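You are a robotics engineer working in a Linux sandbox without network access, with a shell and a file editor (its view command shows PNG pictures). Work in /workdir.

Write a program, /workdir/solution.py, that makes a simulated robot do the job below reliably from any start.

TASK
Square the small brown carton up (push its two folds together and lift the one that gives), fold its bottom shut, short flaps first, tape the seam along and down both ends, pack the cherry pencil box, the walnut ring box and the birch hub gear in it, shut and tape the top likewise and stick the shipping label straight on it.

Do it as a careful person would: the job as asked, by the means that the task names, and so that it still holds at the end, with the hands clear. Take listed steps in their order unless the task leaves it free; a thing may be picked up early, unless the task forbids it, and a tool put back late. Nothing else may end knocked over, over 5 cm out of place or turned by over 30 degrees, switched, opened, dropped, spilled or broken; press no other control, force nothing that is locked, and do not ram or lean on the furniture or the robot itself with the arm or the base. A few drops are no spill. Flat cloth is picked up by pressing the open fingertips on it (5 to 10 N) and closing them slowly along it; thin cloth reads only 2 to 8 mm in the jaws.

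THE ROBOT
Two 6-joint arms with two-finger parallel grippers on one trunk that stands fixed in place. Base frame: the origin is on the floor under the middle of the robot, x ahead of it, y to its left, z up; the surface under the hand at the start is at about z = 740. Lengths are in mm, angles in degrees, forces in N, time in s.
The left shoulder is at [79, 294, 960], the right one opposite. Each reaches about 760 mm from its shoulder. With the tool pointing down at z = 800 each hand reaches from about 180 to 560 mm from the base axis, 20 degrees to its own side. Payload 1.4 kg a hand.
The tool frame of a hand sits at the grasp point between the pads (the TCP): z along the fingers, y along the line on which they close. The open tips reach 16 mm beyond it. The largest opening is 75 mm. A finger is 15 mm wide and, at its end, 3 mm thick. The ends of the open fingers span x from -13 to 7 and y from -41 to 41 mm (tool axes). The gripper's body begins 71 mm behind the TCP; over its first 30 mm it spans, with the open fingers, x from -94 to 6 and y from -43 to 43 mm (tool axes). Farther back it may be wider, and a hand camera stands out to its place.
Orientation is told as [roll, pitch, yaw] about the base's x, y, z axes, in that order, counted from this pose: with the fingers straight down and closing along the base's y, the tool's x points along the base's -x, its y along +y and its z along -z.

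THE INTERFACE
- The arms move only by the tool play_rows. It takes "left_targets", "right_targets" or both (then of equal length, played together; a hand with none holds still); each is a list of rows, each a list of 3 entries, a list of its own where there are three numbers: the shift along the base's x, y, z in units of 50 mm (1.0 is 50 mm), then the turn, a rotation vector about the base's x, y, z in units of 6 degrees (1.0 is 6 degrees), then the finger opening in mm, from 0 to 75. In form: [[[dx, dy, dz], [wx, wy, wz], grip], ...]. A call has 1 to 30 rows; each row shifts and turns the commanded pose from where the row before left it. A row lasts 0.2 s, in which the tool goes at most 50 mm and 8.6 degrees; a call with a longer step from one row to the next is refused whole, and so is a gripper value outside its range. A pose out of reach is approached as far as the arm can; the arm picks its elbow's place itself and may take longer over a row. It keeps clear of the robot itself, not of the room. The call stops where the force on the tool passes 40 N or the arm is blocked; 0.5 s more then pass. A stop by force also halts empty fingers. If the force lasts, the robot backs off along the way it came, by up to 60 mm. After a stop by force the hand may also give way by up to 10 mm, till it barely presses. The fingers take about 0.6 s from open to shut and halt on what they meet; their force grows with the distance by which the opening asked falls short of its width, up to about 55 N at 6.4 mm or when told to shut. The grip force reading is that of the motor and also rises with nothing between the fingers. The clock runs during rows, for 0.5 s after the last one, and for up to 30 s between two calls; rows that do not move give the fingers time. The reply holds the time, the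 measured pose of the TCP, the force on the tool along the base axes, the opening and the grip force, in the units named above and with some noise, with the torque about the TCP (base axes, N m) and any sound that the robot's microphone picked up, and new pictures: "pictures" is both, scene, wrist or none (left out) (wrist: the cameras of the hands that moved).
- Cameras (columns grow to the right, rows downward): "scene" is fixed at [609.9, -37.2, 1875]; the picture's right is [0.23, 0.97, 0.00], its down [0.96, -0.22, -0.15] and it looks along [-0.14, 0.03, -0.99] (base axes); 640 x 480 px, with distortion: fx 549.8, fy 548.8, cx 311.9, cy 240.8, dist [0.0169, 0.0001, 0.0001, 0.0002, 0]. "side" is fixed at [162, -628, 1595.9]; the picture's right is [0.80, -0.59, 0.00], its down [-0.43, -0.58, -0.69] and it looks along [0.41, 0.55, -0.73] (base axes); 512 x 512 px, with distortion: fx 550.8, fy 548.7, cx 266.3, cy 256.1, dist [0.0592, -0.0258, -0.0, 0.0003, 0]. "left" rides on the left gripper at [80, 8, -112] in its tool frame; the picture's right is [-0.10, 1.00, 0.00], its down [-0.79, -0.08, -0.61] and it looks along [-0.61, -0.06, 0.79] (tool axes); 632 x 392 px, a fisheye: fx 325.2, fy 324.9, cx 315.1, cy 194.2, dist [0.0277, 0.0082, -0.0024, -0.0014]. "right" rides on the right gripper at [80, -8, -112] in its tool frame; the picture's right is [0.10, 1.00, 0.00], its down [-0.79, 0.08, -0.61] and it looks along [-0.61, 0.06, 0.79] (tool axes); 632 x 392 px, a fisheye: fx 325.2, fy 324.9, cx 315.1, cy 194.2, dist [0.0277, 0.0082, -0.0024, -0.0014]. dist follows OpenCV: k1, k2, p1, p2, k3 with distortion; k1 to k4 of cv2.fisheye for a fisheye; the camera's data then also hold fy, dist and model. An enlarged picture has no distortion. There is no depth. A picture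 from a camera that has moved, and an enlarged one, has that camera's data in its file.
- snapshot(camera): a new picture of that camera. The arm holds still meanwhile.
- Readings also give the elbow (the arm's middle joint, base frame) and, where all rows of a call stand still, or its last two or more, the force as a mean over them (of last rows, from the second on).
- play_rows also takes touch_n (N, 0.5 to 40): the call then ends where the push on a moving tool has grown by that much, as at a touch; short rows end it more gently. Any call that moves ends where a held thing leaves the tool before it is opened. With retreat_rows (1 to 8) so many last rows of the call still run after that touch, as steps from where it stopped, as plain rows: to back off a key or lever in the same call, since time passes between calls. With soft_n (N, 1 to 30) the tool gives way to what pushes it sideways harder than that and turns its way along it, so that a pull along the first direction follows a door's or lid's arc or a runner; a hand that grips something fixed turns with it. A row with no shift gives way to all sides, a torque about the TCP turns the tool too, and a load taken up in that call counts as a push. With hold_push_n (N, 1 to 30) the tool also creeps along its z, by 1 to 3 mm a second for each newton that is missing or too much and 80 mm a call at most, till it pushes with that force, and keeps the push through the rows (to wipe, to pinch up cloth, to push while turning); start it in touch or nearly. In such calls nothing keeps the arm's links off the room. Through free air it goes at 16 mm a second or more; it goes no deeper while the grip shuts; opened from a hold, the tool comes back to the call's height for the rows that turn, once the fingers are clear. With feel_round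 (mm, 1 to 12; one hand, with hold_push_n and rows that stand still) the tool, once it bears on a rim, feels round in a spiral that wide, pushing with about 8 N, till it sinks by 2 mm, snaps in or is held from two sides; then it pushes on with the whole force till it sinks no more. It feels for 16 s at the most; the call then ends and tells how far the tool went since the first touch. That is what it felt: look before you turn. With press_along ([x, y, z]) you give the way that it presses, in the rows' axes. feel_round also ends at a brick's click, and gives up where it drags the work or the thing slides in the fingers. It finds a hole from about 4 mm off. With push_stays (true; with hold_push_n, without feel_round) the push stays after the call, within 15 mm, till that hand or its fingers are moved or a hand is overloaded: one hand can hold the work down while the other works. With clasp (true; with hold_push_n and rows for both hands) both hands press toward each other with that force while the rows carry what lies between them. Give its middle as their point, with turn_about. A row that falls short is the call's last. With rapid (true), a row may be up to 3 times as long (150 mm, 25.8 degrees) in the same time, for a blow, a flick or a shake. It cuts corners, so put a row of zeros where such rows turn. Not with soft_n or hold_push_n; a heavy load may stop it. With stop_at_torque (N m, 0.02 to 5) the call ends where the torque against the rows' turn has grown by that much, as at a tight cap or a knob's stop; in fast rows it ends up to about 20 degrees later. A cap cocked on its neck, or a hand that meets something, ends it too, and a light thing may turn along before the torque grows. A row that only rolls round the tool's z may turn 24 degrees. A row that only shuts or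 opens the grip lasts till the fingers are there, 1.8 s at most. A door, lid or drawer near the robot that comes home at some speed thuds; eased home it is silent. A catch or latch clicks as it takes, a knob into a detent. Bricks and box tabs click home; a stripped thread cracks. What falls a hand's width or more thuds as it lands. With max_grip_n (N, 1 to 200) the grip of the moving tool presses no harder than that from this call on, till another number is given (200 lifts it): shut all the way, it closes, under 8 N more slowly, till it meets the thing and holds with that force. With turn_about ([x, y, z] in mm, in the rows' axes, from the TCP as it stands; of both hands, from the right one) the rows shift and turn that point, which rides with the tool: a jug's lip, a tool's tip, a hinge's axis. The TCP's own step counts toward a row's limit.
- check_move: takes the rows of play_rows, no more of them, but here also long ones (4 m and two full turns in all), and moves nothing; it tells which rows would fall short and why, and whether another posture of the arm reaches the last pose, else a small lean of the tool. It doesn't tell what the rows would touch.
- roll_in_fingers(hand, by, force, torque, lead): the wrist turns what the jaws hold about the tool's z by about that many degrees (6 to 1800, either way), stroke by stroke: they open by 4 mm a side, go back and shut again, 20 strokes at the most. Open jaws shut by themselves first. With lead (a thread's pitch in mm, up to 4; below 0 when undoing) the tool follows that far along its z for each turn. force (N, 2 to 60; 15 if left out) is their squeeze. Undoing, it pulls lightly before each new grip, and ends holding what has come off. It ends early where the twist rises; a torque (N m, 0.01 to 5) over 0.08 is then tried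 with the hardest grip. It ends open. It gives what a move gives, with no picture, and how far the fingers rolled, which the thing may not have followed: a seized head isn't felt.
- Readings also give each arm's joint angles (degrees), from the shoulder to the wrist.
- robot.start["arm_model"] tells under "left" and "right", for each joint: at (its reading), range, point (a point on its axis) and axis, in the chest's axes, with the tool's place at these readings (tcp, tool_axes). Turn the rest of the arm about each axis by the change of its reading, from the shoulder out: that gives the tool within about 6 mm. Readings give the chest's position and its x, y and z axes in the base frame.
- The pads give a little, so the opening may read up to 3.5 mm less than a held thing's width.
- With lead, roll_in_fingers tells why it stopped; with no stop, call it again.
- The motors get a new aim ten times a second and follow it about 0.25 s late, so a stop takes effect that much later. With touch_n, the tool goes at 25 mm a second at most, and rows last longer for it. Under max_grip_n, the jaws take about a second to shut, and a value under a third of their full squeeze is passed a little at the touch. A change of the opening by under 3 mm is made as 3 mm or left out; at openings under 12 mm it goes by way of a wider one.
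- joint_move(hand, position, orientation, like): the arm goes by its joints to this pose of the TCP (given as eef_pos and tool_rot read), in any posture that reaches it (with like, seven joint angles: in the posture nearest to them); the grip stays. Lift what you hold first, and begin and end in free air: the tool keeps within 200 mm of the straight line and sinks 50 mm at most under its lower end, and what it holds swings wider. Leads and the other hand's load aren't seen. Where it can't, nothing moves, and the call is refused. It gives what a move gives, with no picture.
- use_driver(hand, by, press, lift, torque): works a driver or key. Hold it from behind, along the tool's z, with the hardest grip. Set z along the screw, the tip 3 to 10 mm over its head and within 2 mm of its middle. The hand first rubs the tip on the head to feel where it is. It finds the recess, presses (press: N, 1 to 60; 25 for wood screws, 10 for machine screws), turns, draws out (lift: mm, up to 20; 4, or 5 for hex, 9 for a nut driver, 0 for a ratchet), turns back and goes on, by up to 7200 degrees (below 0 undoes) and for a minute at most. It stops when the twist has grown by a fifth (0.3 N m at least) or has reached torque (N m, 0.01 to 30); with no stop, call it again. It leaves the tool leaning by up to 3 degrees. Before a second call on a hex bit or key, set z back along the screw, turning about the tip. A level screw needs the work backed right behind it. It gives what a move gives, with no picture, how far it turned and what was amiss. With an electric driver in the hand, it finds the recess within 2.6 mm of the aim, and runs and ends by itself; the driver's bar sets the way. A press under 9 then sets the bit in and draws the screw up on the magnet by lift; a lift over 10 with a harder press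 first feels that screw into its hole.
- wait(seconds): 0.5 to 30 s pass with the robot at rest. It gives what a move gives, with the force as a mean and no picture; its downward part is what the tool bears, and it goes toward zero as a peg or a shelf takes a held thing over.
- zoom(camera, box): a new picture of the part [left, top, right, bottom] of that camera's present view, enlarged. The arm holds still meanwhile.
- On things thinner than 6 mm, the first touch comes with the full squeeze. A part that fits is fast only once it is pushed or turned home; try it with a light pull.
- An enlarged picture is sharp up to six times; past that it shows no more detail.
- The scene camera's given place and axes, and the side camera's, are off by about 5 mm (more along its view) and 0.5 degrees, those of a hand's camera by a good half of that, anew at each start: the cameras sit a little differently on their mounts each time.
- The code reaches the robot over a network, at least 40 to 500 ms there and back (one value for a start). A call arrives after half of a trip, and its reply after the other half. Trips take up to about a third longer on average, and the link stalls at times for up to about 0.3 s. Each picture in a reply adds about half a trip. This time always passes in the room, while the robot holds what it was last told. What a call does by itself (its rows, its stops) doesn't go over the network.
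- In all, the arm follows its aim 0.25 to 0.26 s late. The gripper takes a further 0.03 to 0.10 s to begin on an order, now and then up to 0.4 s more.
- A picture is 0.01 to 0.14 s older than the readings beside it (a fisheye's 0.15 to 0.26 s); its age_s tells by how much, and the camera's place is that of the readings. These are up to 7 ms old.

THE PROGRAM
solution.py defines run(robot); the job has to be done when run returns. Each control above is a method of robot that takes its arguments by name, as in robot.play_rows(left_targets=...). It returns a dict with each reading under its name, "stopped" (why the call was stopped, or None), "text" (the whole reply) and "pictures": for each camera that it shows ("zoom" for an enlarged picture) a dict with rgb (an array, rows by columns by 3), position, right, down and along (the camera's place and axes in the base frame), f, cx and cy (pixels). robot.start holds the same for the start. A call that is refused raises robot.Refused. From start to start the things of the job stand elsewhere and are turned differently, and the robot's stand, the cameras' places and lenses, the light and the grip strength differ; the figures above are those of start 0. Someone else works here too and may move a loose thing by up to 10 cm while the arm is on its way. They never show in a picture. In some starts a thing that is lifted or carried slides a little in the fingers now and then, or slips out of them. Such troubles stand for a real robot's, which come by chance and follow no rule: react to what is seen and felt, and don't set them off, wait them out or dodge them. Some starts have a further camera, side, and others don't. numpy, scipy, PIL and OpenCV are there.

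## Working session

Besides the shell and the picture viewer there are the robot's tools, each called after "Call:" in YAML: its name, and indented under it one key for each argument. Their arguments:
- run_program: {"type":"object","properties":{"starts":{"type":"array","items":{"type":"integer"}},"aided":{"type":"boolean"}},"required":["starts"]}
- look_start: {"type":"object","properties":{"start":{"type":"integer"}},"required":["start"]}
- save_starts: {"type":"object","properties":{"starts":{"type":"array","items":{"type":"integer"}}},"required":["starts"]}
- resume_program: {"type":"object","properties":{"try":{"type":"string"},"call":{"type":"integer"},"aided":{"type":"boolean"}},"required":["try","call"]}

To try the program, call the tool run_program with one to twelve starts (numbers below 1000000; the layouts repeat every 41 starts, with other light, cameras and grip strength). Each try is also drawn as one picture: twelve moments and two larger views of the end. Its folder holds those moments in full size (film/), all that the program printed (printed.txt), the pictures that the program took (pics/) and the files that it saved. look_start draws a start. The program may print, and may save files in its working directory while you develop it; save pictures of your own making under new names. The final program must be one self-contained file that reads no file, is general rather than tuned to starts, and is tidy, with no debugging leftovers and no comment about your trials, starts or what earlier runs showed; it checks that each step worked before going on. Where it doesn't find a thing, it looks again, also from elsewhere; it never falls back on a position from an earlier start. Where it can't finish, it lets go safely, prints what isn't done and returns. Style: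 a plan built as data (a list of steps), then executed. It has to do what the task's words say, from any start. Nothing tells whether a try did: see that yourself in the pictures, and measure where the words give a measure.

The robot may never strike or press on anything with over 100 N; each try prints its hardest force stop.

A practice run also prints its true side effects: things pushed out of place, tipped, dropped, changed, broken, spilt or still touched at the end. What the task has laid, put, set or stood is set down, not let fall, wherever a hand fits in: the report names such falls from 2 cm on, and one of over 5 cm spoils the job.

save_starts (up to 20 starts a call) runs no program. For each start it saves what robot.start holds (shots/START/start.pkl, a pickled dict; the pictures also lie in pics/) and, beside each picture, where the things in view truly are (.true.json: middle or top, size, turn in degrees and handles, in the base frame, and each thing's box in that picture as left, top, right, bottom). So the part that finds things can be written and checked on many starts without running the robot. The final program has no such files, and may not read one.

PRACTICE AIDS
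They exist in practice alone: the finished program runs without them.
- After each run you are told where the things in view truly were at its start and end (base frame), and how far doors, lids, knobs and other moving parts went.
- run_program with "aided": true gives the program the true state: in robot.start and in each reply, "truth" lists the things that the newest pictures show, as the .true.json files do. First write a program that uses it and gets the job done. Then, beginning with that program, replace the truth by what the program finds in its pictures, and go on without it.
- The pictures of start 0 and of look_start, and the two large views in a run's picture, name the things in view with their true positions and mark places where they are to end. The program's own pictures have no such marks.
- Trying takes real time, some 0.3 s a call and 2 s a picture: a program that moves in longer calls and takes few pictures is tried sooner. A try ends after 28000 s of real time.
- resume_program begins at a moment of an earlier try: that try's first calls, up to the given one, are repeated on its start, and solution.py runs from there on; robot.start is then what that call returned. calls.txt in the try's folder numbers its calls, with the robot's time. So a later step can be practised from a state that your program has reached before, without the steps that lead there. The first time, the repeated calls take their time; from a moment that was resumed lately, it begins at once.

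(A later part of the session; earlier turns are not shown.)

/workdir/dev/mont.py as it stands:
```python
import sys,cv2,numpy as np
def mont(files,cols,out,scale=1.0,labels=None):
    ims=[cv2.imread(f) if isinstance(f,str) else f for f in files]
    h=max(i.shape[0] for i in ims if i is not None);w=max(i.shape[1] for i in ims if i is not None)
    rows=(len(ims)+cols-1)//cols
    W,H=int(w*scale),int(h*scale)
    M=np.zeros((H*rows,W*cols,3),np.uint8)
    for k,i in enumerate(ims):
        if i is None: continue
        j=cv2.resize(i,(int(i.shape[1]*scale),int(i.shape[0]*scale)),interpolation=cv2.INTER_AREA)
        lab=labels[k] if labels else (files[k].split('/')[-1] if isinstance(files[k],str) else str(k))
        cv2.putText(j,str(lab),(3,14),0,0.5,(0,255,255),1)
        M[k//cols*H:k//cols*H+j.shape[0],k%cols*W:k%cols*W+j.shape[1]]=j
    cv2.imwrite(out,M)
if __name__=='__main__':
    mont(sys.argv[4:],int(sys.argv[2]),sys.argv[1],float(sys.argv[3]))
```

```bash
cd /workdir; cat src/f_form.py src/g_flaps.py src/h_tape.py
```

```text
# ----------------------------------------------------------------------------- forming the carton

def at_fold(box, hand, out, up, lean):
    """The shut fingers beyond one fold of the flat carton, their flat side toward it."""
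    inward = SIDE[hand] * box.u
    return At(box.middle * LEVEL - (186 + out) * inward + (TABLE + up) * Z, aim(tan(lean) * inward - Z, box.up), 0, STILL)


def open_flat(job):
    """Pushes the two folds together and lifts the right one, so that the carton opens into a tube."""
    lean = {LEFT: 22, RIGHT: 0}
    job.go(**{hand: at_fold(job.box, hand, 20, 90, lean[hand]) for hand in HANDS})
    box = job.find_box(*HANDS)
    u, out = box.u, {LEFT: 10, RIGHT: 18}
    job.move(**{hand: at_fold(box, hand, out[hand], 14, lean[hand]) for hand in HANDS})
    job.move(6, **{hand: At(at_fold(box, hand, out[hand], -4, 0).p, push=-5 * Z) for hand in HANDS})
    for hand in HANDS:
        print('touch', hand, job.eyes.touched(hand, TABLE + 3 * sin(lean[hand])))
    job.move(8, left=At(job.left.now.p, push=10 * u - 24 * Z), right=at_fold(box, RIGHT, -4, 4, 0))
    job.move(rows=4, right=At(at_fold(box, RIGHT, -6, 4, 0).p, push=-14 * u))
    job.move(rows=4, right=At(push=-22 * u))
    job.rig.show('pushed')
    corner = box.middle * LEVEL + TABLE * Z + ((job.left.now.p - box.middle) @ u + LENGTH + 3) * u

    def lifting(angle, force=0, out=6):
        return At(corner + (out + WIDTH * cos(angle)) * u + (1 + WIDTH * sin(angle) - np.interp(angle, (10, 60), (0, 18))) * Z,
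                  aim(-tan(np.interp(angle, (28, 70, 90), (0, 5, 20))) * u - Z, box.up), 0, -force * u)

    job.move(rows=4, right=lifting(9, 22))
    job.move(right=[lifting(a, np.interp(a, (10, 16, 25, 35, 60, 75), (22, 20, 14, 10, 4, 2)))
                    for a in (11, 13, 16, *range(20, 86, 5))])
    job.rig.show('up')
    job.move(right=[*map(lifting, (70, 55, 40, 25)), lifting(20, out=46), raised(lifting(20, out=46), 110)])
    job.move(rows=3, left=At(push=STILL))
    job.move(left=At(job.left.goal.p - 25 * u + 110 * Z))
    middle = corner - (LENGTH - WIDTH * cos(26)) / 2 * u
    job.box = box.but(x=middle[0], y=middle[1], shear=26)
    if job.find_box(*HANDS, free=HANDS, shear=10)['shear'] < 14:
        raise Fault('the carton stayed flat')


def stand_on_flaps(job):
    """Pinches the upper bottom flap of the lying tube and swings the tube onto its top flaps."""
    def swinging(angle, way, up=0, grip=None, back=0, pitch=0):
        box, end = job.box, job.box.but(ON_FLAPS, x=job.spot[0] - 10, y=job.spot[1] - 15, yaw=-75)
        u = heading(box.yaw + way * (end.yaw - box.yaw))
        rim = turn(-angle * u) @ np.cross(u, Z)
        hinge = (1 - way) * (box.crease(FAR)[0] - 40 * box.u) + way * (end.crease(FAR)[0] - 40 * end.u)
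        hinge[2] = TABLE + (HEIGHT + FLAP) * sin(angle) + (5 + WIDTH * sin(box.shear)) * cos(angle) + up
        inward = -turn(-pitch * u) @ rim
        return At(hinge + 52 * rim - back * inward, aim(inward + tan(30) * u, -u), grip, STILL)

    job.park(RIGHT)
    job.go(left=swinging(0, 0, 50, 55, 25, 38))
    job.find_box(LEFT, shear=3)
    job.move(left=swinging(0, 0, -4, 55, 25, 38))
    job.move(10, left=swinging(0, 0, -2, 55, -8, 38))
    job.move(rows=5, left=swinging(0, 0, 15, 0, -4, 38))
    job.rig.show('pinch')
    if job.left.width < 1.2:
        job.move(left=backed(job.left.goal, 40, 55))
        raise Fault('the fingers missed the bottom flap')
    job.move(20, left=[swinging(38, 0.1, 25), swinging(60, 0.6, 25), swinging(90, 1, 25)])
    job.move(8, left=swinging(90, 1, -1))
    job.move(rows=3, left=At(grip=30))
    job.move(left=backed(job.left.goal, 80))
    job.box = job.box.but(ON_FLAPS, x=job.spot[0] - 10, y=job.spot[1] - 15, yaw=-75)
    job.study_box([LEFT], 1, shear=5)


def on_diagonal(box, shear, out=0, up=0, force=0):
    """The sides of the shut fingers on the two sharp corners of the standing tube."""
    diagonal, poses = unit(LENGTH * box.u + WIDTH * box.s), {}
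    ahead = cos(52) * np.cross(Z, diagonal) - sin(52) * Z
    half = np.hypot(LENGTH + WIDTH * cos(shear), WIDTH * sin(shear)) / 2
    for hand in HANDS:
        inward = SIDE[hand] * diagonal
        poses[hand] = At(box.middle - (half + 5 + out) * inward + 30 * ahead + up * Z,
                         aim(ahead + tan(17) * inward, np.cross(diagonal, -ahead)), 0, force * inward)
    return poses


def square_up(job):
    """Squeezes the long diagonal past square, so far that the tube springs back square."""
    shear = 138
    for attempt in range(4):
        job.go(**on_diagonal(job.box, job.box.shear, 45, 60))
        box = job.find_box(*HANDS, shear=4)
        job.move(**on_diagonal(box, box.shear, 25))
        job.move(8, **together(on_diagonal(box, box.shear, 3),
                               *(on_diagonal(box, a, force=3) for a in np.linspace(box.shear + 15, shear, 4))))
        job.rig.show('squeezed'); job.rig.seen()
        job.move(10, **together(on_diagonal(box, 100), on_diagonal(box, 80, 25)))
        job.move(**on_diagonal(box, 80, 45, 110))
        job.box = box.but(yaw=yaw_of(LENGTH * box.u + WIDTH * box.s) - atan2(WIDTH, LENGTH), shear=88)
        box = job.find_box(*HANDS, shear=10)
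        if box.shear > 86.5:
            return
        shear += 90 - box.shear
    raise Fault('the carton does not stay square')

# ----------------------------------------------------------------------------- the flaps

def pinching_short_flap(box, flap, angle=0, force=0):
    """The right hand's hold on either short flap."""
    hinge, crease, inward = box.crease(flap)
    along = cos(angle) * Z + sin(angle) * inward
    return At(hinge + 20 * crease + 46 * along, aim(tan(47 if flap == LEFT else 55) * crease - along, -crease), None, -force * Z)


def pinch(job, hand, pose, flaps):
    """Takes a flap between the fingers; pose gives the grasp for the carton as it is found."""
    job.go(**{hand: backed(pose(job.box), 65, 50)})
    job.find_box(hand, **flaps)
    job.move(15, **{hand: [backed(pose(job.box), 50), pose(job.box)]})
    job.move(rows=4, **{hand: At(grip=0)})
    job.rig.show('pinch', [hand])
    if job.arms[hand].width < 1.2:
        job.move(20, **{hand: [At(grip=40), backed(pose(job.box), 65)]})
        raise Fault('the fingers missed the flap')


def let_go(job, hand, back=85, grip=30):
    job.move(rows=3, **{hand: At(grip=grip, push=STILL)})
    job.move(20, **{hand: backed(job.arms[hand].goal, back)})


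def crease_short_flap(job, flap, carry=False):
    """Breaks a short flap's stiff crease by bending it in the fingers; before that it may carry the carton into place."""
    job.park(LEFT)
    pinch(job, RIGHT, lambda box: pinching_short_flap(box, flap, box[flap]), dict(shear=3, right=5))
    if carry:
        start, job.box = job.box, job.box.but(x=job.spot[0], y=job.spot[1], yaw=WORK_YAW - 3)
        job.move(10, 3, right=[raised(pinching_short_flap(box, flap, -6), 12) for box in (start, job.box)])
        job.rig.seen()
        job.move(6, 3, right=pinching_short_flap(job.box, flap))
    job.move(8, 4, right=[pinching_short_flap(job.box, flap, a, force=2) for a in (10, 25, 40, 58)])
    job.rig.seen()
    job.move(8, 6, right=[pinching_short_flap(job.box, flap, a, force=1) for a in (40, 27, 22)])
    let_go(job, RIGHT)
    job.box = job.box.but(**{flap: 24})


def on_flap(box, flap, angle, radius, R, force=0, along=0):
    """The shut fingertips on the outside of a flap that is folded by this angle."""
    hinge, crease, inward = box.crease(flap)
    way, outside = sin(angle) * inward + cos(angle) * Z, sin(angle) * Z - cos(angle) * inward
    thick = BOARD / 2 + np.abs(outside @ R) @ vec(7.5, 3, 0)
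    return At(hinge + along * crease + radius * way + thick * outside, R, 0, -force * outside)


def on_short_flap(box, hand, angle, force=0, radius=None):
    inward = box.crease(hand)[2]
    if hand == LEFT:
        lean, tilt = np.interp(angle, (0, 60, 90, 120, 150), (25, 35, 35, 28, 15)), np.interp(angle, (0, 45, 120), (20, 12, 4))
        along, camera = 0, -inward
    else:
        lean, tilt = np.interp(angle, (0, 60, 90), (12, 22, 30)), np.interp(angle, (0, 45, 90), (35, 25, 12))
        along, camera = np.interp(angle, (45, 90), (0, -15)), -inward - tan(28) * box.w
    return on_flap(box, hand, angle, radius or np.interp(angle, (30, 90), (68, 62)),
                   aim(tan(lean) * inward + tan(tilt) * box.w - Z, camera), force, along)


def fold_short_flaps(job):
    """Pushes both short flaps in; the left is bent so far that it stays, the right hand keeps the right one down."""
    def pushing(angle, force=0, radius=None):
        return {hand: on_short_flap(job.box, hand, min(angle, end), force, radius)
                for hand, end in ((LEFT, 180), (RIGHT, 92))}

    start = min(job.box[LEFT], job.box[RIGHT])
    job.go(**dict(reversed(pushing(start - 25, 0, 125).items())))
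    job.find_box(*HANDS, shear=3, left=5, right=5)
    job.move(15, **together(pushing(start - 28, 0, 72), pushing(start - 12)))
    job.move(8, **together(*(pushing(a, np.interp(a - start, (0, 25), (0.5, 4.2))) for a in np.linspace(start, 92, 6))))
    job.rig.show('92'); job.rig.seen()
    job.move(8, **together(*(pushing(a, 4) for a in (110, 130, 156))))
    job.rig.show('156'); job.rig.seen()
    job.move(10, **together(pushing(130, 3), pushing(110, 2.5), pushing(92, 2.5)))
    job.move(15, left=[on_short_flap(job.box, LEFT, 60), on_short_flap(job.box, LEFT, 25, 0, 130)])
    job.box = job.box.but(left=88, right=90)


def pinching_far_flap(box, angle=0, moment=0):
    along = cos(angle) * Z - sin(angle) * box.w
    return At(box.crease(FAR)[0] - 83 * box.u + 48 * along, aim(tan(60) * box.u - along, -along), None,
              -4 * moment * Z, moment * box.u)


def on_near_flap(box, angle, force=0, radius=None):
    R = aim(tan(np.interp(angle, (0, 90), (25, 35))) * box.w - tan(35) * box.u - Z, -box.w)
    return on_flap(box, NEAR, angle, radius or np.interp(angle, (50, 90), (68, 60)), R, force, np.interp(angle, (40, 90), (0, 15)))


def on_far_flap(box, angle, force=0, radius=None, grip=26):
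    """The left hand's farther finger on the far flap; at the end the nearer one is on the near flap."""
    at = on_flap(box, FAR, angle, radius or np.interp(angle, (40, 90), (66, 62)), aim(tan(38) * box.u - Z, -box.u), force, -30)
    return At(at.p - (grip / 2 + np.interp(angle, (60, 90), (3, 1.5))) * box.w, at.R, grip, at.push)


def braced(path, hold):
    """The right hand's path, while the left, which holds the carton as given, pushes back."""
    return {RIGHT: path, LEFT: [At(hold.p, hold.R, None, hold.push[:3] - at.push[:3] * LEVEL,
                                   hold.push[3:] - np.cross(at.p - hold.p, at.push[:3]) * Z / 1000) for at in path]}


def fold_long_flaps(job):
    """The left hand bends the far flap over the short ones, which frees the right hand to push the near one shut."""
    pinch(job, LEFT, lambda box: pinching_far_flap(box, box[FAR]), dict(shear=3))
    box = job.box
    job.move(8, 4, left=[pinching_far_flap(box, a, m) for a, m in ((8, 0.12), (20, 0.2), (32, 0.25), (44, 0.3))])
    job.rig.show('far'); job.rig.seen()
    hold = job.left.goal
    job.move(10, right=raised(job.right.goal, 12))
    job.move(right=on_flap(box, RIGHT, 15, 110, on_short_flap(box, RIGHT, 15).R, along=-20))
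    job.box = box.but(far=42, right=86)
    job.go(right=on_near_flap(box, -20, 0, 125))
    box = job.find_box(RIGHT, x=6, y=6, yaw=3, shear=3, far=6)
    job.move(15, right=on_near_flap(box, -14, 0, 68))
    for angles in ((0, 12, 25), (38, 50), (62, 75), (85, 93)):
        job.move(8, **braced([on_near_flap(box, a, np.interp(a, (0, 25), (1, 6.5))) for a in angles], hold))
        job.rig.show(f'near {angles[-1]}'); job.rig.seen()


def hold_long_flaps(job):
    """The left hand leaves the far flap, pushes it shut from outside and ends with a finger on either long flap."""
    job.move(rows=3, right=At(on_near_flap(job.box, 90).p, push=-15 * Z), left=At(push=job.left.push * 0.7))
    job.move(8, left=pinching_far_flap(job.box, 26, 0.05))
    let_go(job, LEFT, 70)
    job.box = job.box.but(near=90, right=90, left=90, far=20)
    job.go(left=on_far_flap(job.box, -5, 0, 135))
    box = job.find_box(LEFT, shear=2, far=8)
    job.move(rows=3, right=At(on_near_flap(box, 90).p, push=-15 * Z))
    job.move(15, left=[on_far_flap(box, box[FAR] - 22, 0, 100), on_far_flap(box, box[FAR] - 16)])
    for angles in ((box[FAR], 35, 48), (62, 76, 88)):
        job.move(8, left=[on_far_flap(box, a, np.interp(a, (box[FAR], 45), (1, 6))) for a in angles])
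        job.rig.show(f'far {angles[-1]}'); job.rig.seen()
    job.move(rows=5, left=on_far_flap(box, 90, 19), right=At(push=-4 * Z))
    job.move(15, right=backed(job.right.goal, 60))
    job.box = box.but(far=90)
    job.find_box(RIGHT, shear=2, far=3, near=3)
    job.rig.show('held')

# ----------------------------------------------------------------------------- the tape gun

GUN_WEIGHT, GUN_MIDDLE, ROLLER, ROLLER_RADIUS = 3.8, vec(25, 0, 30), vec(141.5, -50.5, 31), 12.0
GUN_BALLS = np.array([(x, -17.5, 29, 19) for x in (-137, -110, -80, -50)]
                     + [(36 + 30 * cos(a), 8.5 + 30 * sin(a), 31, 28) for a in range(0, 360, 60)]
                     + [(141.5, -50.5, z, 13) for z in (14, 31, 48)] + [(110, -25, 22, 22)])
FOR_TURNING = vec(-60, -17.5, 8), aim(tan(32) * X - Z, -X)      # holds on the handle: fingertips and tool axes
FOR_TAPING = vec(-47, -17.5, 9), aim(tan(15) * X - Z, X)        # in the axes of the gun as it lies


def gun_blocks(place):
    axes, origin = turn(place[2] * Z), vec(place[0], place[1], TABLE)
    return [Block(origin + axes @ c, size, axes) for c, size in
            (((-89, -17.5, 23), (128, 22, 46)), ((36, 8.5, 29), (104, 104, 58)), ((122, -36, 29), (64, 54, 58)))]


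def at_gun(place, hold, up=0, grip=None):
    """The fingertips at the handle of the gun that lies at this place."""
    axes = turn(place[2] * Z)
    return At(vec(place[0], place[1], TABLE + up) + axes @ hold[0], axes @ hold[1], grip, STILL)


def take_gun(job, hold):
    job.go(right=at_gun(job.gun, hold, 90, 60))
    job.move(15, right=at_gun(job.gun, hold))
    job.move(rows=4, right=At(grip=0))
    job.rig.show('gun', [RIGHT])

    def in_hand(points):
        return (points - hold[0]) @ hold[1] + TIP

    job.right.load, job.right.cargo = (GUN_WEIGHT, in_hand(GUN_MIDDLE)), np.c_[in_hand(GUN_BALLS[:, :3]), GUN_BALLS[:, 3]]
    del job.things['gun']
    job.move(15, right=at_gun(job.gun, hold, 100))
    return in_hand(ROLLER)


def lay_gun(job, place, hold):
    job.go(right=at_gun(place, hold, 100))
    job.move(15, right=at_gun(place, hold, 15))
    job.move(5, right=at_gun(place, hold, 0))
    job.right.load = job.right.cargo = None
    job.move(rows=2, right=At())
    job.move(rows=3, right=At(grip=55))
    job.move(20, right=at_gun(place, hold, 80))
    job.gun, job.things['gun'] = place, gun_blocks(place)


def rolling(box, along, up, lean=0, push=None):
    """The gun hanging over the seam with its roller here, its handle leaning toward the left end."""
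    down = sin(lean) * box.u - cos(lean) * Z
    return At(box.at(along, 0, up), aim(-box.w, down) @ FOR_TAPING[1], None, push)


def press_roller(job, at):
    """Presses the roller on, and learns from where it comes to rest how far off it was believed to be."""
    arm, way = job.right, unit(at.push[:3])
    job.move(rows=4, right=at)
    job.rig.rest()
    beyond = (arm.now.p - at.p) @ way
    print('   beyond', beyond, arm.now.p - at.p)
    if abs(beyond) > 22:
        raise Fault('the roller does not bear on the carton')
    arm.point = arm.point - beyond * way @ arm.now.R


def on_far_edge(box, up=0, push=STILL):
    return At(box.at(-80, 58, 4 + up), aim(tan(45) * box.u - tan(38) * box.w - Z, -box.u), 0, push)


def tape_seam(job):
    """One strip: up the right end, along the seam and down the left end, where the blade cuts it."""
    box, wall, top = job.box, LENGTH / 2 + BOARD + ROLLER_RADIUS, BOARD / 2 + ROLLER_RADIUS
    u, hold = box.u, job.left.goal

    def where(n): job.rig.rest(); p=job.right.now.p-box.at(); print(f'[{job.rig.n}]',n,np.array([p@u,p@box.w,p[2]]),'er',turn_of(job.right.now.R@job.right.goal.R.T)@np.c_[u,box.w,Z],'F',job.right.force@np.c_[u,box.w,Z])
    def see(n,al=90,up=-10): where(n); job.rig.dlook('side', box.at(al,0,up), 260, n)
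    def roll(speed, *poses):
        job.move(speed, right=[rolling(box, *pose) for pose in poses])

    job.go(right=rolling(box, wall + 35, 45, 0, STILL))
    roll(15, (wall + 22, 0), (wall + 18, -50))
    job.rig.settle(RIGHT)
    roll(5, (wall + 2, -50))
    press_roller(job, rolling(box, wall, -50, 0, -5.5 * u))
    roll(6, (wall, -48), (wall, -7)); see('wall')
    job.move(rows=2, right=At(push=STILL))
    roll(5, (wall + 1, 6), (wall - 7, top + 2), (wall - 21, top + 2)); where('over')
    press_roller(job, rolling(box, wall - 21, top, 0, -7 * Z))
    roll(8, (wall - 23, top), (45, top, 0, -9 * Z)); see('top')
    job.move(rows=3, left=At(push=STILL))
    job.move(15, left=[raised(hold, 25), on_far_edge(box, 25)])
    job.move(6, left=on_far_edge(box))
    job.move(rows=4, left=on_far_edge(box, 0, -20 * Z)); job.rig.show('edge'); job.rig.seen()
    roll(10, (-40, top, 5, -7 * Z), (22 - wall, top, 25, -6 * Z)); see('end',-90)
    job.move(rows=2, right=At(push=STILL))
    roll(5, (7 - wall, top + 2, 38), (-wall - 3, 5, 50), (-wall - 2, -9, 55)); where('round')
    press_roller(job, rolling(box, -wall, -9, 55, 5.5 * u)); see('left',-110)
    job.rig.seen()
    roll(6, (-wall, -11, 55), (-wall, -50, 55)); see('down',-110)
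    roll(6, (-wall, -52, 42, 4 * u)); where('42')
    roll(6, (-wall - 3, -53, 33, 2 * u)); where('33')
    roll(6, (-wall - 12, -53, 22, STILL)); where('22')
    roll(12, (-wall - 35, -45, 15), (-wall - 35, 40, 10)); job.rig.seen()
```

```bash
cd /workdir; cat dev/e.py dev/harness.py dev/d.sh dev/last.sh dev/k.py dev/dry.py; cat dev/core.py
```

```text
def exp(robot):
    j = DevJob(robot); b=j.rig; j.stub(22); j.sk=False; j.spot=vec(420,15)
    j.gun=vec(439,-449,10); j.things['gun']=gun_blocks(j.gun)
    j.box=flat_box(445,-23,-90); j.park(*HANDS); j.study_box(); open_flat(j); stand_on_flaps(j); square_up(j); j.spot=vec(412,-60); print('SQUARED',b.n)
    crease_short_flap(j,RIGHT,True); crease_short_flap(j,LEFT,True); fold_short_flaps(j); fold_long_flaps(j); hold_long_flaps(j); print('HELD',b.n)
    take_gun(j,FOR_TURNING); lay_gun(j,vec(425,-510,46),FOR_TURNING); j.right.point=take_gun(j,FOR_TAPING); b.keep(); print('READY',b.n)
    tape_seam(j)
    j.move(rows=3,left=At(push=STILL)); j.move(15,left=backed(j.left.goal,70))
    b.dlook('scene',j.box.at(),350,'all'); b.dlook('side',j.box.middle,350,'all')
# ---- dev harness
import pickle, json, traceback, sys
np.set_printoptions(precision=1, suppress=True, linewidth=220)
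_log = open('log.txt', 'a') if __name__ == '<run_path>' else None
_print = print
def print(*a): _print(*a, file=_log, flush=True)
def dproject(c, P):
    d = P - c['position']; return np.stack([c['cx'] + c['f'] * (d @ c['right']) / (d @ c['along']), c['cy'] + c['f'] * (d @ c['down']) / (d @ c['along'])], -1)
def _enc(o):
    if type(o).__module__ in ('<run_path>', '__main__', __name__) and hasattr(o, '__dict__') and not callable(o): return ('__obj__', type(o).__name__, _enc(o.__dict__))
    if isinstance(o, dict): return {k: _enc(v) for k, v in o.items()}
    if isinstance(o, list): return [_enc(v) for v in o]
    return o
def _dec(o):
    if isinstance(o, tuple) and len(o) == 3 and isinstance(o[0], str) and o[0] == '__obj__':
        x = object.__new__(globals()[o[1]]); x.__dict__.update(_dec(o[2])); return x
    if isinstance(o, dict): return {k: _dec(v) for k, v in o.items()}
    if isinstance(o, list): return [_dec(v) for v in o]
    return o
class DevRig(Rig):
    def __init__(s, robot, resume=None):
        if resume: robot.start['pictures'] = pickle.load(open(f'/workdir/shots/{resume[0].split("start")[1]}/start.pkl', 'rb'))['pictures']
        Rig.__init__(s, robot); s.n = 0; s.mem = {}; s.states = {}
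        if resume:
            st = pickle.load(open(f'/workdir/runs/{resume[0]}/states.pkl', 'rb')); s.states = {k: v for k, v in st.items() if k <= resume[1]}
            d = _dec(pickle.loads(st[resume[1]])); s.arms, s.mem, s.n = d['arms'], d['mem'], resume[1]; s.left, s.right = s.arms[LEFT], s.arms[RIGHT]; s.dcams = st[-1]; s.eyes.scene_error, s.eyes.doubt = d['eyes']; [a.__dict__.setdefault('trim', np.zeros(6)) for a in s.arms.values()]
        else: s.dcams = s.states[-1] = {k: {**robot.start['pictures'][k], 'rgb': robot.start['pictures'][k]['rgb'].shape} for k in ('scene', 'side') if k in robot.start['pictures']}
    def keep(s):
        if hasattr(s, 'job'): s.mem['job'] = {k: v for k, v in s.job.__dict__.items() if k not in ('rig', 'eyes', 'arms', 'move', 'left', 'right')}
        s.states[s.n] = pickle.dumps(_enc(dict(arms=s.arms, mem=s.mem, eyes=(s.eyes.scene_error, s.eyes.doubt)))); pickle.dump(s.states, open('states.pkl', 'wb'))
    def call(s, control, **a):
        r = Rig.call(s, control, **a); s.n += 1
        if control == 'play_rows':
            x = [l for l in r['text'].splitlines() if not l.startswith(('clock', 'left_', 'right_', 'chest')) and 'joints allow' not in l and 'picture' not in l]
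            if x or r['stopped']: print(f'   [{s.n}] >>', x, r['stopped'])
        s.keep(); return r
    def show(s, tag='', hands=HANDS):
        if not getattr(s, 'verbose', False): return
        t = f"[{s.n}] {tag} t={s.reply.get('clock')}"
        for h in hands:
            a = s.arms[h]; t += f"\n    {h[0]} p={a.now.p} e={a.now.p-a.goal.p} er={turn_of(a.now.R@a.goal.R.T)} F={a.force} w={a.width} q={np.round(a.q).astype(int)}"
        print(t); s.keep()
    def dsave(s, name, p):
        cv2.imwrite(f'v{s.n:03d}_{name}.png', p['rgb'][:, :, ::-1])
        pickle.dump(dict(cam={k: v for k, v in p.items() if k != 'rgb'}, truth=s.reply.get('truth'), arms=_enc(s.arms)), open(f'v{s.n:03d}_{name}.pkl', 'wb'))
    def dlook(s, cam, P, size, name):
        if cam in HANDS: s.dsave(name, s.call('snapshot', camera=cam)['pictures'][cam]); return
        c = s.dcams[cam]; u = dproject(c, np.asarray(P, float)); h, w = c['rgb'][:2]
        k = size / 2 * c['f'] / norm(P - np.array(c['position'])); kx = k * w / h
        s.dsave(name, s.call('zoom', camera=cam, box=[int(b) for b in (max(0, u[0] - kx), max(0, u[1] - k), min(w, u[0] + kx), min(h, u[1] + k))])['pictures']['zoom'])
    def truth(s):
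        t = s.reply.get('truth') or []
        if isinstance(t, dict): t = t['things']
        return {x['name'].replace('small brown carton ', ''): x for x in t}
    def carton(s):
        T = s.truth(); o = ''
        if 'small brown carton' in T:
            x = T['small brown carton']; o += f"C {x['centre']} yaw {x['yaw']} tilt {x['tilt']} "
        o += ' '.join(f"{''.join(w[0] for w in k.split())}={x['now']:.0f}" for k, x in sorted(T.items(), key=lambda kv: kv[0].split()[1:]+kv[0].split()[:1]) if 'now' in x)
        print('   ', o)
    def seen(s):
        if 'DRY' in globals(): return
        s.call('snapshot', camera='scene'); s.carton()
    def sketch(s, views, blocks, name, others=()):
        for k, v in enumerate(views):
            v = s.eyes.updated(v); im = np.ascontiguousarray(v.rgb[:, :, ::-1].astype(np.uint8))
            for p in outline(v, blocks, others)[2]: cv2.circle(im, tuple(int(round(c * 8)) for c in p), 9, (0, 255, 0), -1, cv2.LINE_AA, 3)
            cv2.imwrite(f'v{s.n:03d}_{name}{k}.png', im)
class DevJob(Job):
    def __init__(s, robot, resume=None):
        rig = DevRig(robot, resume); Job.__init__(s, rig); s.sk = True
        s.__dict__.update(rig.mem.get('job', {})); rig.job = s
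    def fit_box(s, views, **spread):
        if 'DRY' in globals(): return True
        pickle.dump(_enc(dict(views=[dict(v.__dict__, rgb=v.rgb.astype(np.uint8), images={}) for v in views], box=s.box, spread=spread, arms=s.arms, eyes=(s.eyes.scene_error, s.eyes.doubt), truth=s.rig.truth())), open(f'f{s.rig.n:03d}.pkl', 'wb'))
        b0 = s.box; e0 = {h: a.now.p for h, a in s.arms.items()}; ok = Job.fit_box(s, views, **spread); z, cov, cnt = s.eyes.last
        T = s.rig.truth(); x = T.get('small brown carton'); t = ''
        if x:
            f = s.box.crease(NEAR)[0] - 50.5 * s.box.up
            if s.box.stance == UPRIGHT: f = s.box.crease(FAR)[0] - 50.5 * Z
            t = f"err {f - x['centre']} {wrap(s.box.yaw - x['yaw'], 180):.1f}"
        print(f"[{s.rig.n}] fit {ok} {s.box.numbers} d={(s.box.numbers - b0.numbers)[:4]} cnt={cnt.tolist()} |s|={norm(z[len(spread) + 3:]):.1f} {t} tips", *[s.arms[h].now.p - e0[h] for h in HANDS]); s.rig.carton()
        if s.sk: s.rig.sketch(views, s.box.plates(), 'fit')
        s.rig.keep(); return ok
    def stub(s, st):
        T = json.load(open(f'/workdir/shots/{st}/pics/000_scene.true.json')); T = {x['name']: x for x in (T['things'] if isinstance(T, dict) else T)}
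        for k in ('cherry pencil box', 'walnut ring box', 'birch hub gear'): s.things[k] = [lying(*T[k]['centre'][:2], T[k]['yaw'], T[k]['size'])]
        s.things['placard'] = [Block((850, 0, 880), (300, 500, 280))]; s.things['feeder'] = [lying(616, -333, 0, (130, 130, 76))]; s.things['gun'] = [lying(439, -449, 10, (307, 125, 58))]
        s.things['wall'] = [Block((400, 800, 1000), (1200, 400, 1000))]; s.spot = vec(420, 15)
if 'DRY' in globals(): Eyes.look = lambda s, *a, **k: None; Rig.rest = lambda s: None
def run(robot):
    try: exp(robot)
    except Exception: print(traceback.format_exc()[-700:])
#!/bin/bash
cd /workdir; dev/x.sh && python3 dev/dry.py $1 2>&1 | awk '{ if ($0 ~ /lee=-|lee=[0-7]\(|trunk=-|trunk=1?[0-9] |arms=-|arms=[12]?[0-9]$/ || $0 !~ /lee=/) print }' | tail -25
#!/bin/bash
# print the newest run's output and build a montage of its saved pictures
cd /workdir; rm -f dev/t.png; d=$(ls -d runs/* | sort | tail -1); echo $d; cut -c1-260 $d/log.txt | tail -${3:-80}
ls $d/v*.png >/dev/null 2>&1 && python3 dev/mont.py dev/t.png ${1:-3} ${2:-1.0} $d/v*.png
exec(open('/workdir/dev/core.py').read())
def J(h,at): return inverse(h,at.p-at.R@TIP,at.R)
def rep(h,path,grip=0):
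    q=np.array([J(h,a) for a in path]); m=np.minimum(q-LIMITS[:,0],LIMITS[:,1]-q).min(0); B=arm_balls(h,q,grip)
    return f"{m.min():4.0f}(J{m.argmin()+1}) t{gap_to_trunk(B).min():4.0f}"
def lee(h,path): return leeway(np.array([J(h,a) for a in path])).min()
def B0(x=420,y=15,yaw=-70,shear=90,st=ON_FLAPS,f=(0,0,0,0)): return Box((x,y,yaw,shear,*f),st)
import sys,os,pickle,builtins
os.makedirs('/tmp/dry',exist_ok=True); os.chdir('/tmp/dry')
G={'__name__':'dry','DRY':True}; exec(compile(open('/workdir/solution.py').read(),'solution.py','exec'),G); globals().update({k:v for k,v in G.items() if k not in('print','__name__')})
G['print']=lambda *a: None; G['DRY']=True
class Fake:
    start=pickle.load(open(f'/workdir/shots/{sys.argv[1] if len(sys.argv)>1 else 22}/start.pkl','rb')); Refused=RuntimeError
def play(s,paths,pictures='none',**kw):
    fr=[f for f in traceback.extract_stack() if f.filename=='solution.py']; fr=fr[min(1,len(fr)-1)] if fr[min(1,len(fr)-1)].name not in ('move','go','park','travel','glide') else fr[0]; o=f"{fr.name}:{fr.lineno} "; B={}
    for h in HANDS:
        a=s.arms[h]; path=paths.get(h,[a.goal]); q=np.array([a.joints(at) for at in path]); B[h]=arm_balls(h,q,path[-1].grip); q0=q-a.error[:6]
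        if h in paths:
            m=np.minimum(q0-LIMITS[:,0],LIMITS[:,1]-q0).min(0); o+=f"{h[0]} n={len(q)} lee={m.min():.0f}(J{m.argmin()+1}) trunk={gap_to_trunk(B[h]).min():.0f} table={(B[h][...,2]-B[h][...,3]).min()-740:.0f} dq={np.abs(np.diff(np.vstack([a.q,q]),axis=0)).max():.0f} | "
            for at in path: a.sent=a.command(at)
            a.reading=forward(h,a.q-a.error[:6]-a.error[6:12]-a.give)[:2]; a.width=max(a.grip,2.6)
    print(o+f"arms={gap_between(B[LEFT],B[RIGHT]).min():.0f}"); return {'stopped':None,'text':''}
D=G['DevRig']; D.play=play; D.dlook=lambda *a:None; D.carton=lambda *a:None; D.keep=lambda s:None
L0=G['exp'].__code__.co_firstlineno-1
G['exp'](Fake())
import glob as _g, pickle, sys
for _f in sorted(_g.glob('/workdir/src/[a-z]_*.py')): exec(compile(open(_f).read(),_f,'exec'))
np.set_printoptions(precision=1,suppress=True,linewidth=220)
def draw(view,blocks,others=(),scale=1,col=(0,255,0),im=None):
    if im is None: im=cv2.resize(view.rgb[:,:,::-1].astype(np.uint8),None,fx=scale,fy=scale,interpolation=cv2.INTER_CUBIC)
    for p in outline(view,blocks,others)[2]: cv2.circle(im,tuple(int(round(((v+.5)*scale-.5)*8)) for v in p),8,col,-1,cv2.LINE_AA,3)
    return im
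def montage(ims,cols,fn='/workdir/dev/t.png'):
    h=max(i.shape[0] for i in ims); w=max(i.shape[1] for i in ims); M=np.zeros((h*((len(ims)+cols-1)//cols),w*cols,3),np.uint8)
    for k,i in enumerate(ims): M[k//cols*h:k//cols*h+i.shape[0],k%cols*w:k%cols*w+i.shape[1]]=i
    cv2.imwrite(fn,M)
```

Call:
run_program:
  starts: [22]
  aided: true

```text
start 22: the program ran to its end; ended at 356 s after 201 calls; force stops 0; side effects: order carton back bottom is still touched; order gun is still touched; picture: runs/056_start22/film.png
truly, at the start (base frame, mm): small brown carton middle [445.0, 52.0, 742.0], turned -90.0 degrees; cherry pencil box middle [417.0, 385.0, 757.0], turned -13.0 degrees; small brown carton inside top [400.0, 52.0, 818.0], turned -90.0 degrees; walnut ring box middle [461.0, 268.0, 760.0], turned 17.0 degrees; birch hub gear middle [591.0, 228.0, 754.0], turned -50.0 degrees; shipping label middle [590.0, -333.0, 815.0], turned -90.0 degrees; small brown carton back bottom flap middle [356.0, -98.0, 751.0], turned to 0.0 degrees (shut 90.0, open 0.0); small brown carton right bottom flap middle [360.0, -133.0, 744.0], turned to -0.0 degrees (shut 90.0, open 0.0); small brown carton front bottom flap middle [356.0, 52.0, 742.0], turned to 0.0 degrees (shut 90.0, open 0.0); small brown carton back wall middle [445.0, -98.0, 751.0], turned to 178.0 degrees (shut 90.0, open 0.0); small brown carton left bottom flap middle [360.0, 87.0, 748.0], turned to 0.0 degrees (shut 90.0, open 0.0); small brown carton right wall middle [445.0, -133.0, 744.0], turned to 2.0 degrees (shut 90.0, open 0.0); small brown carton left wall middle [445.0, 87.0, 748.0], turned to 2.0 degrees (shut 90.0, open 0.0); small brown carton back top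 flap middle [534.0, -98.0, 751.0], turned to 0.0 degrees (shut 90.0, open 0.0); small brown carton right top flap middle [530.0, -133.0, 744.0], turned to -0.0 degrees (shut 90.0, open 0.0); small brown carton front top flap middle [534.0, 52.0, 742.0], turned to 0.0 degrees (shut 90.0, open 0.0)
truly, at the end (base frame, mm): small brown carton middle [341.0, -98.0, 866.0], turned -56.0 degrees; cherry pencil box middle [417.0, 385.0, 757.0], turned -13.0 degrees; small brown carton inside top [405.0, -56.0, 911.0], turned -56.0 degrees; walnut ring box middle [461.0, 268.0, 760.0], turned 17.0 degrees; birch hub gear middle [591.0, 228.0, 754.0], turned -50.0 degrees; shipping label middle [590.0, -333.0, 815.0], turned -90.0 degrees; small brown carton left bottom flap middle [364.0, 5.0, 913.0], turned to 90.2 degrees (shut 90.0, open 0.0); red tape gun middle [330.0, 60.0, 1077.0], turned -53.0 degrees; small brown carton left wall middle [343.0, 37.0, 866.0], turned to 89.8 degrees (shut 90.0, open 0.0); small brown carton back bottom flap middle [437.0, -35.0, 917.0], turned to 90.3 degrees (shut 90.0, open 0.0); small brown carton back wall middle [469.0, -14.0, 866.0], turned to 90.2 degrees (shut 90.0, open 0.0); small brown carton front bottom flap middle [373.0, -77.0, 917.0], turned to 90.3 degrees (shut 90.0, open 0.0); small brown carton left top flap middle [343.0, 38.0, 781.0], turned to -1.1 degrees (shut 90.0, open 0.0); small brown carton right bottom flap middle [446.0, -117.0, 913.0], turned to 90.0 degrees (shut 90.0, open 0.0); small brown carton back top flap middle [469.0, -14.0, 778.0], turned to -0.0 degrees (shut 90.0, open 0.0); small brown carton right wall middle [467.0, -149.0, 867.0], turned to 89.8 degrees (shut 90.0, open 0.0)
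truly, parts that move: small brown carton back bottom flap turns from 90 (shut) to 0 (open) degrees: 0 at the start, -17.8 to 90.3 on the way, 90.3 at the end; small brown carton right bottom flap turns from 90 (shut) to 0 (open) degrees: -0 at the start, -5.6 to 99.4 on the way, 90 at the end; small brown carton front bottom flap turns from 90 (shut) to 0 (open) degrees: 0 at the start, -1.5 to 90.3 on the way, 90.3 at the end; small brown carton back wall turns from 90 (shut) to 0 (open) degrees: 178 at the start, 45 to 178 on the way, 90.2 at the end; small brown carton left bottom flap turns from 90 (shut) to 0 (open) degrees: 0 at the start, -5.7 to 166.1 on the way, 90.2 at the end; small brown carton right wall turns from 90 (shut) to 0 (open) degrees: 2 at the start, 2 to 135 on the way, 89.8 at the end; small brown carton left wall turns from 90 (shut) to 0 (open) degrees: 2 at the start, 2 to 135 on the way, 89.8 at the end; small brown carton back top flap turns from 90 (shut) to 0 (open) degrees: 0 at the start, -1.3 to 3.9 on the way, -0 at the end
```

```bash
cd /workdir; dev/last.sh 3 0.8 120
```

```text
runs/056_start22
[18] fit True [441.  -22.1 -90.2   2.    0.    0.    0.    0. ] d=[-4.   0.9 -0.2  0. ] cnt=[[234, 197], [157, 157], [158, 139], [153, 136], [132, 132]] |s|=4.3 err [-3.7  0.9 -0.5] -0.2 tips [ 6.8  1.  -7.7] [-4.3 -2.1  3.3]
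    C [445.0, 52.0, 742.0] yaw -90.0 tilt 0 bbf=0 fbf=0 lbf=0 rbf=-0 rtf=-0 bw=178 lw=2 rw=2
[24] fit True [440.7 -22.2 -90.2   2.    0.    0.    0.    0. ] d=[-0.3 -0.1  0.   0. ] cnt=[[235, 198], [105, 100], [99, 95]] |s|=1.0 err [-4.   0.8 -0.5] -0.2 tips [ 0.2 -0.1  0.1] [-0.1  0.5  0.2]
    C [445.0, 52.0, 742.0] yaw -90.0 tilt 0 bbf=0 fbf=0 lbf=0 rbf=-0 btf=0 ltf=0 rtf=-0 bw=178 lw=2 rw=2
touch left 5.932702423318801
touch right -1.569031798184028
[39] fit True [439.9   3.8 -91.   29.8   0.8   0.1   0.1   0.7] d=[-0.9  4.2 -0.8  3.8] cnt=[[231, 206], [125, 62], [86, 68]] |s|=1.5 err [-3.9  0.9 -0.5] -0.0 tips [-0.5 -0.2  0. ] [-0.1  0.   0. ]
    C [445.0, 68.0, 742.0] yaw -91.0 tilt 0 fbf=0 lbf=0 rbf=-0 btf=0 ftf=0 ltf=0 rtf=-0 bw=151 lw=29 rw=29
[44] fit True [439.2   3.8 -91.1  30.1   1.4   0.7  -0.1   0.6] d=[-0.7  0.  -0.   0.2] cnt=[[224, 204], [80, 77]] |s|=1.4 err [-4.5  0.7 -0.5] -0.1 tips [ 1.7  0.9 -2. ] [-0.3  0.1  0.1]
    C [445.0, 68.0, 742.0] yaw -91.0 tilt 0 bbf=0 fbf=0 lbf=0 rbf=-0 btf=0 ltf=0 rtf=-0 bw=151 lw=29 rw=29
[57] fit True [404.4   6.7 -75.4  29.4   0.7   0.   -0.8  -3.8] d=[-5.6  6.7 -0.4 -0.6] cnt=[[199, 194], [222, 208]] |s|=3.7 err [-2.2 -0.7  0.5] -0.4 tips [-3.2 -1.4 -0.7] [-0.2 -0.4 -0. ]
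    C [353.0, 61.0, 866.0] yaw -75.0 tilt 90 bbf=-5 fbf=0 lbf=0 rbf=0 ltf=-1 rtf=1 bw=151 lw=29 rw=29
[63] fit True [403.2   8.2 -75.5  29.5   0.6  -0.1  -0.6  -4.2] d=[-1.2  1.4 -0.1  0.1] cnt=[[323, 310], [62, 59], [72, 69]] |s|=2.2 err [-3.4  0.7  0.5] -0.5 tips [-0.3  1.7 -2.4] [ 0.8 -1.9 -0.7]
    C [353.0, 61.0, 866.0] yaw -75.0 tilt 90 bbf=-5 fbf=0 lbf=0 rbf=0 btf=-1 ltf=-1 rtf=1 bw=151 lw=29 rw=29
    C [343.0, -22.0, 870.0] yaw -111.0 tilt 92 bbf=-5 lbf=7 rbf=1 btf=4 ftf=1 ltf=-1 rtf=1 bw=45 lw=135 rw=135
[72] fit True [402.2  10.1 -97.5  93.    1.5   0.4   0.4  -5. ] d=[-1.   1.9  0.4  5. ] cnt=[[321, 303], [77, 67], [73, 68]] |s|=3.8 err [-4.1  1.1  0.5] 0.5 tips [ 0.9 -0.4 -0.1] [-1.8 -1.5 -0.7]
    C [330.0, 15.0, 866.0] yaw -98.0 tilt 90 bbf=-5 fbf=1 lbf=2 rbf=1 btf=1 ltf=-1 rtf=1 bw=87 lw=93 rw=93
SQUARED 72
[77] fit True [401.9  10.1 -97.8  93.3   2.   -0.1   0.5  -5.2] d=[-0.3  0.1 -0.3  0.3] cnt=[[245, 227], [90, 67]] |s|=2.1 err [-4.3  1.2  0.5] 0.2 tips [-0.1 -0.4  0. ] [-1.3  2.3 -1.7]
    C [330.0, 15.0, 866.0] yaw -98.0 tilt 90 bbf=-5 fbf=1 lbf=2 rbf=1 btf=1 ftf=1 rtf=1 bw=87 lw=93 rw=93
    C [346.0, -119.0, 877.0] yaw -45.0 tilt 91 bbf=-5 fbf=1 lbf=1 rbf=-6 btf=1 ftf=1 rtf=1 bw=95 lw=85 rw=85
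    C [350.0, -107.0, 870.0] yaw -36.0 tilt 84 bbf=-11 fbf=9 lbf=1 rbf=51 btf=1 ftf=-7 rtf=1 bw=102 lw=78 rw=78
[91] fit True [401.8 -70.3 -41.5  82.6   1.   24.3   1.2  -8.4] d=[-10.2 -10.3  10.5 -10.7] cnt=[[222, 214], [76, 70]] |s|=4.2 err [-4.6 -0.8  0.5] -0.5 tips [0.2 0.  0.1] [ 0.2 -0.1 -0.1]
    C [349.0, -120.0, 866.0] yaw -41.0 tilt 90 bbf=-8 fbf=1 lbf=1 rbf=23 btf=1 ftf=1 ltf=-1 bw=97 lw=83 rw=83
    C [346.0, -99.0, 875.0] yaw -51.0 tilt 91 bbf=-8 fbf=1 lbf=-6 rbf=23 btf=1 ftf=1 ltf=-1 bw=98 lw=82 rw=82
    C [357.0, -100.0, 869.0] yaw -56.0 tilt 86 bbf=-8 fbf=-1 lbf=52 rbf=23 btf=1 ftf=-2 ltf=-1 bw=94 lw=86 rw=86
[107] fit True [406.3 -60.4 -54.1  85.   21.7  24.4  -1.1  -8.6] d=[-5.7 -0.4 -2.1  2.3] cnt=[[224, 201], [127, 111], [144, 95]] |s|=2.5 err [-4.4 -0.7  0.5] -0.1 tips [-2.3 -0.2 -1. ] [1.5 0.  1. ]
    C [345.0, -99.0, 866.0] yaw -54.0 tilt 90 bbf=-8 fbf=-1 lbf=22 rbf=23 btf=1 ltf=-1 rtf=1 bw=95 lw=85 rw=85
    C [342.0, -100.0, 866.0] yaw -55.0 tilt 90 bbf=-8 fbf=-2 lbf=95 rbf=99 ftf=2 ltf=-1 rtf=1 bw=92 lw=88 rw=88
    C [337.0, -98.0, 866.0] yaw -57.0 tilt 90 bbf=-8 fbf=-2 lbf=166 rbf=94 btf=0 ftf=2 ltf=-1 bw=90 lw=90 rw=90
[118] fit True [396.  -55.6 -57.3  88.5  88.1  90.6  -2.1  -7.8] d=[-10.2   4.8  -3.1   3.5] cnt=[[226, 193], [114, 111]] |s|=1.8 err [-4.3  2.7  0.5] -0.3 tips [-0.6 -0.5 -0.4] [ 0.3 -0.2 -0. ]
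    C [335.0, -98.0, 866.0] yaw -57.0 tilt 90 bbf=-8 fbf=-1 lbf=89 rbf=95 btf=0 ftf=2 rtf=1 bw=90 lw=90 rw=90
    C [336.0, -97.0, 866.0] yaw -57.0 tilt 90 bbf=44 fbf=-1 lbf=89 rbf=95 ftf=2 ltf=-1 rtf=1 bw=91 lw=89 rw=89
[128] fit True [397.6 -56.5 -57.5  89.2  88.7  86.8  -1.7  45.9] d=[ 1.5 -1.  -0.3  0.6] cnt=[[214, 211], [159, 137]] |s|=1.3 err [-4.6  0.3  0.5] -0.5 tips [-0.2  0.2 -0. ] [-1.9  0.2  0.6]
    C [337.0, -97.0, 866.0] yaw -57.0 tilt 90 bbf=44 fbf=-1 lbf=89 rbf=87 btf=-0 ftf=1 ltf=-1 bw=91 lw=89 rw=89
    C [341.0, -97.0, 867.0] yaw -56.0 tilt 90 bbf=45 fbf=28 lbf=89 rbf=87 btf=0 ftf=1 ltf=-1 bw=91 lw=89 rw=89
    C [341.0, -97.0, 866.0] yaw -56.0 tilt 90 bbf=45 fbf=52 lbf=89 rbf=87 btf=0 ftf=1 ltf=-1 bw=90 lw=90 rw=90
    C [341.0, -97.0, 866.0] yaw -56.0 tilt 90 bbf=45 fbf=76 lbf=89 rbf=89 ftf=1 ltf=-1 rtf=1 bw=90 lw=90 rw=90
    C [341.0, -98.0, 866.0] yaw -56.0 tilt 90 bbf=45 fbf=90 lbf=90 rbf=90 ftf=1 ltf=-1 rtf=1 bw=90 lw=90 rw=90
[145] fit True [398.9 -55.4 -56.8  90.1  89.8  89.7  90.2  22.7] d=[1.4 1.2 0.8 0.9] cnt=[[105, 87], [96, 89]] |s|=1.5 err [-5.   0.6  0.5] -0.8 tips [-1.2 -0.6 -0.8] [-0.  -0.1 -0. ]
    C [340.0, -98.0, 866.0] yaw -56.0 tilt 90 bbf=24 fbf=90 lbf=90 rbf=90 btf=-0 ftf=2 rtf=1 bw=90 lw=90 rw=90
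    C [339.0, -99.0, 866.0] yaw -56.0 tilt 90 bbf=57 fbf=90 lbf=90 rbf=90 btf=-1 ftf=3 rtf=1 bw=90 lw=90 rw=90
    C [339.0, -99.0, 866.0] yaw -56.0 tilt 90 bbf=90 fbf=90 lbf=90 rbf=90 btf=-1 ftf=3 ltf=-1 bw=90 lw=90 rw=90
[156] fit True [400.7 -57.7 -56.6  89.7  89.8  89.7  90.8  88.6] d=[ 1.7 -2.4  0.2 -0.4] cnt=[[140, 131], [109, 93]] |s|=1.5 err [-3.4 -0.6  0.5] -0.6 tips [ 0.1  0.  -0. ] [-0.3  0.3 -0.8]
    C [340.0, -99.0, 866.0] yaw -56.0 tilt 90 bbf=90 fbf=90 lbf=90 rbf=90 btf=-1 ftf=2 ltf=-1 bw=90 lw=90 rw=90
HELD 156
READY 170
   [179] >> ['heard: rip'] None
   beyond -0.7311259374331394 [-0.1 -0.9 -3.2]
   [181] >> ['heard: rip'] None
[182] wall [ 58.9 -12.7   4.7] er [-1.4  9.6  5.8] F [ 0.4  0.7 -4.9]
   [184] >> ['heard: rip'] None
[186] over [103.4  -2.   11.2] er [-0.6  0.2 -0. ] F [ 2.3  4.5 -2.1]
   beyond 8.222575774523875 [-6.2 -2.2 -8.2]
   [189] >> ['heard: rip'] None
[190] top [57.4  1.2 14.1] er [ 0.3 -2.2 -0.9] F [1.5 3.3 6.5]
    C [341.0, -98.0, 866.0] yaw -56.0 tilt 90 bbf=90 fbf=90 lbf=90 rbf=90 btf=-0 ltf=-1 bw=90 lw=90 rw=90
   [197] >> ['heard: rip, rip, rip'] None
[198] end [-101.8   -1.6   15.3] er [-0.2 -0.7  0.5] F [ 2.2 -3.  -1. ]
   [201] >> ['right hand out of reach, approached as far as the arm can: row 2 (row 2: the arm would meet the other arm; short by 13.0 mm and 3.0 degrees)'] None
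ution.py", line 1255, in tape_seam
    roll(5, (7 - wall, top + 2, 38), (-wall - 3, 5, 50), (-wall - 2, -9, 55)); where('round')
    ~~~~^^^^^^^^^^^^^^^^^^^^^^^^^^^^^^^^^^^^^^^^^^^^^^^^^^^^^^^^^^^^^^^^^^^^^
  File "solution.py", line 1237, in roll
    job.move(speed, right=[rolling(box, *pose) for pose in poses])
    ~~~~~~~~^^^^^^^^^^^^^^^^^^^^^^^^^^^^^^^^^^^^^^^^^^^^^^^^^^^^^^
  File "solution.py", line 366, in move
    return self.play(paths, pictures, **arguments)
           ~~~~~~~~~^^^^^^^^^^^^^^^^^^^^^^^^^^^^^^
  File "solution.py", line 393, in play
    raise Fault(f"the move was cut short: {reply['stopped'] or 'out of reach'}")
<run_path>.Fault: the move was cut short: out of reach
```

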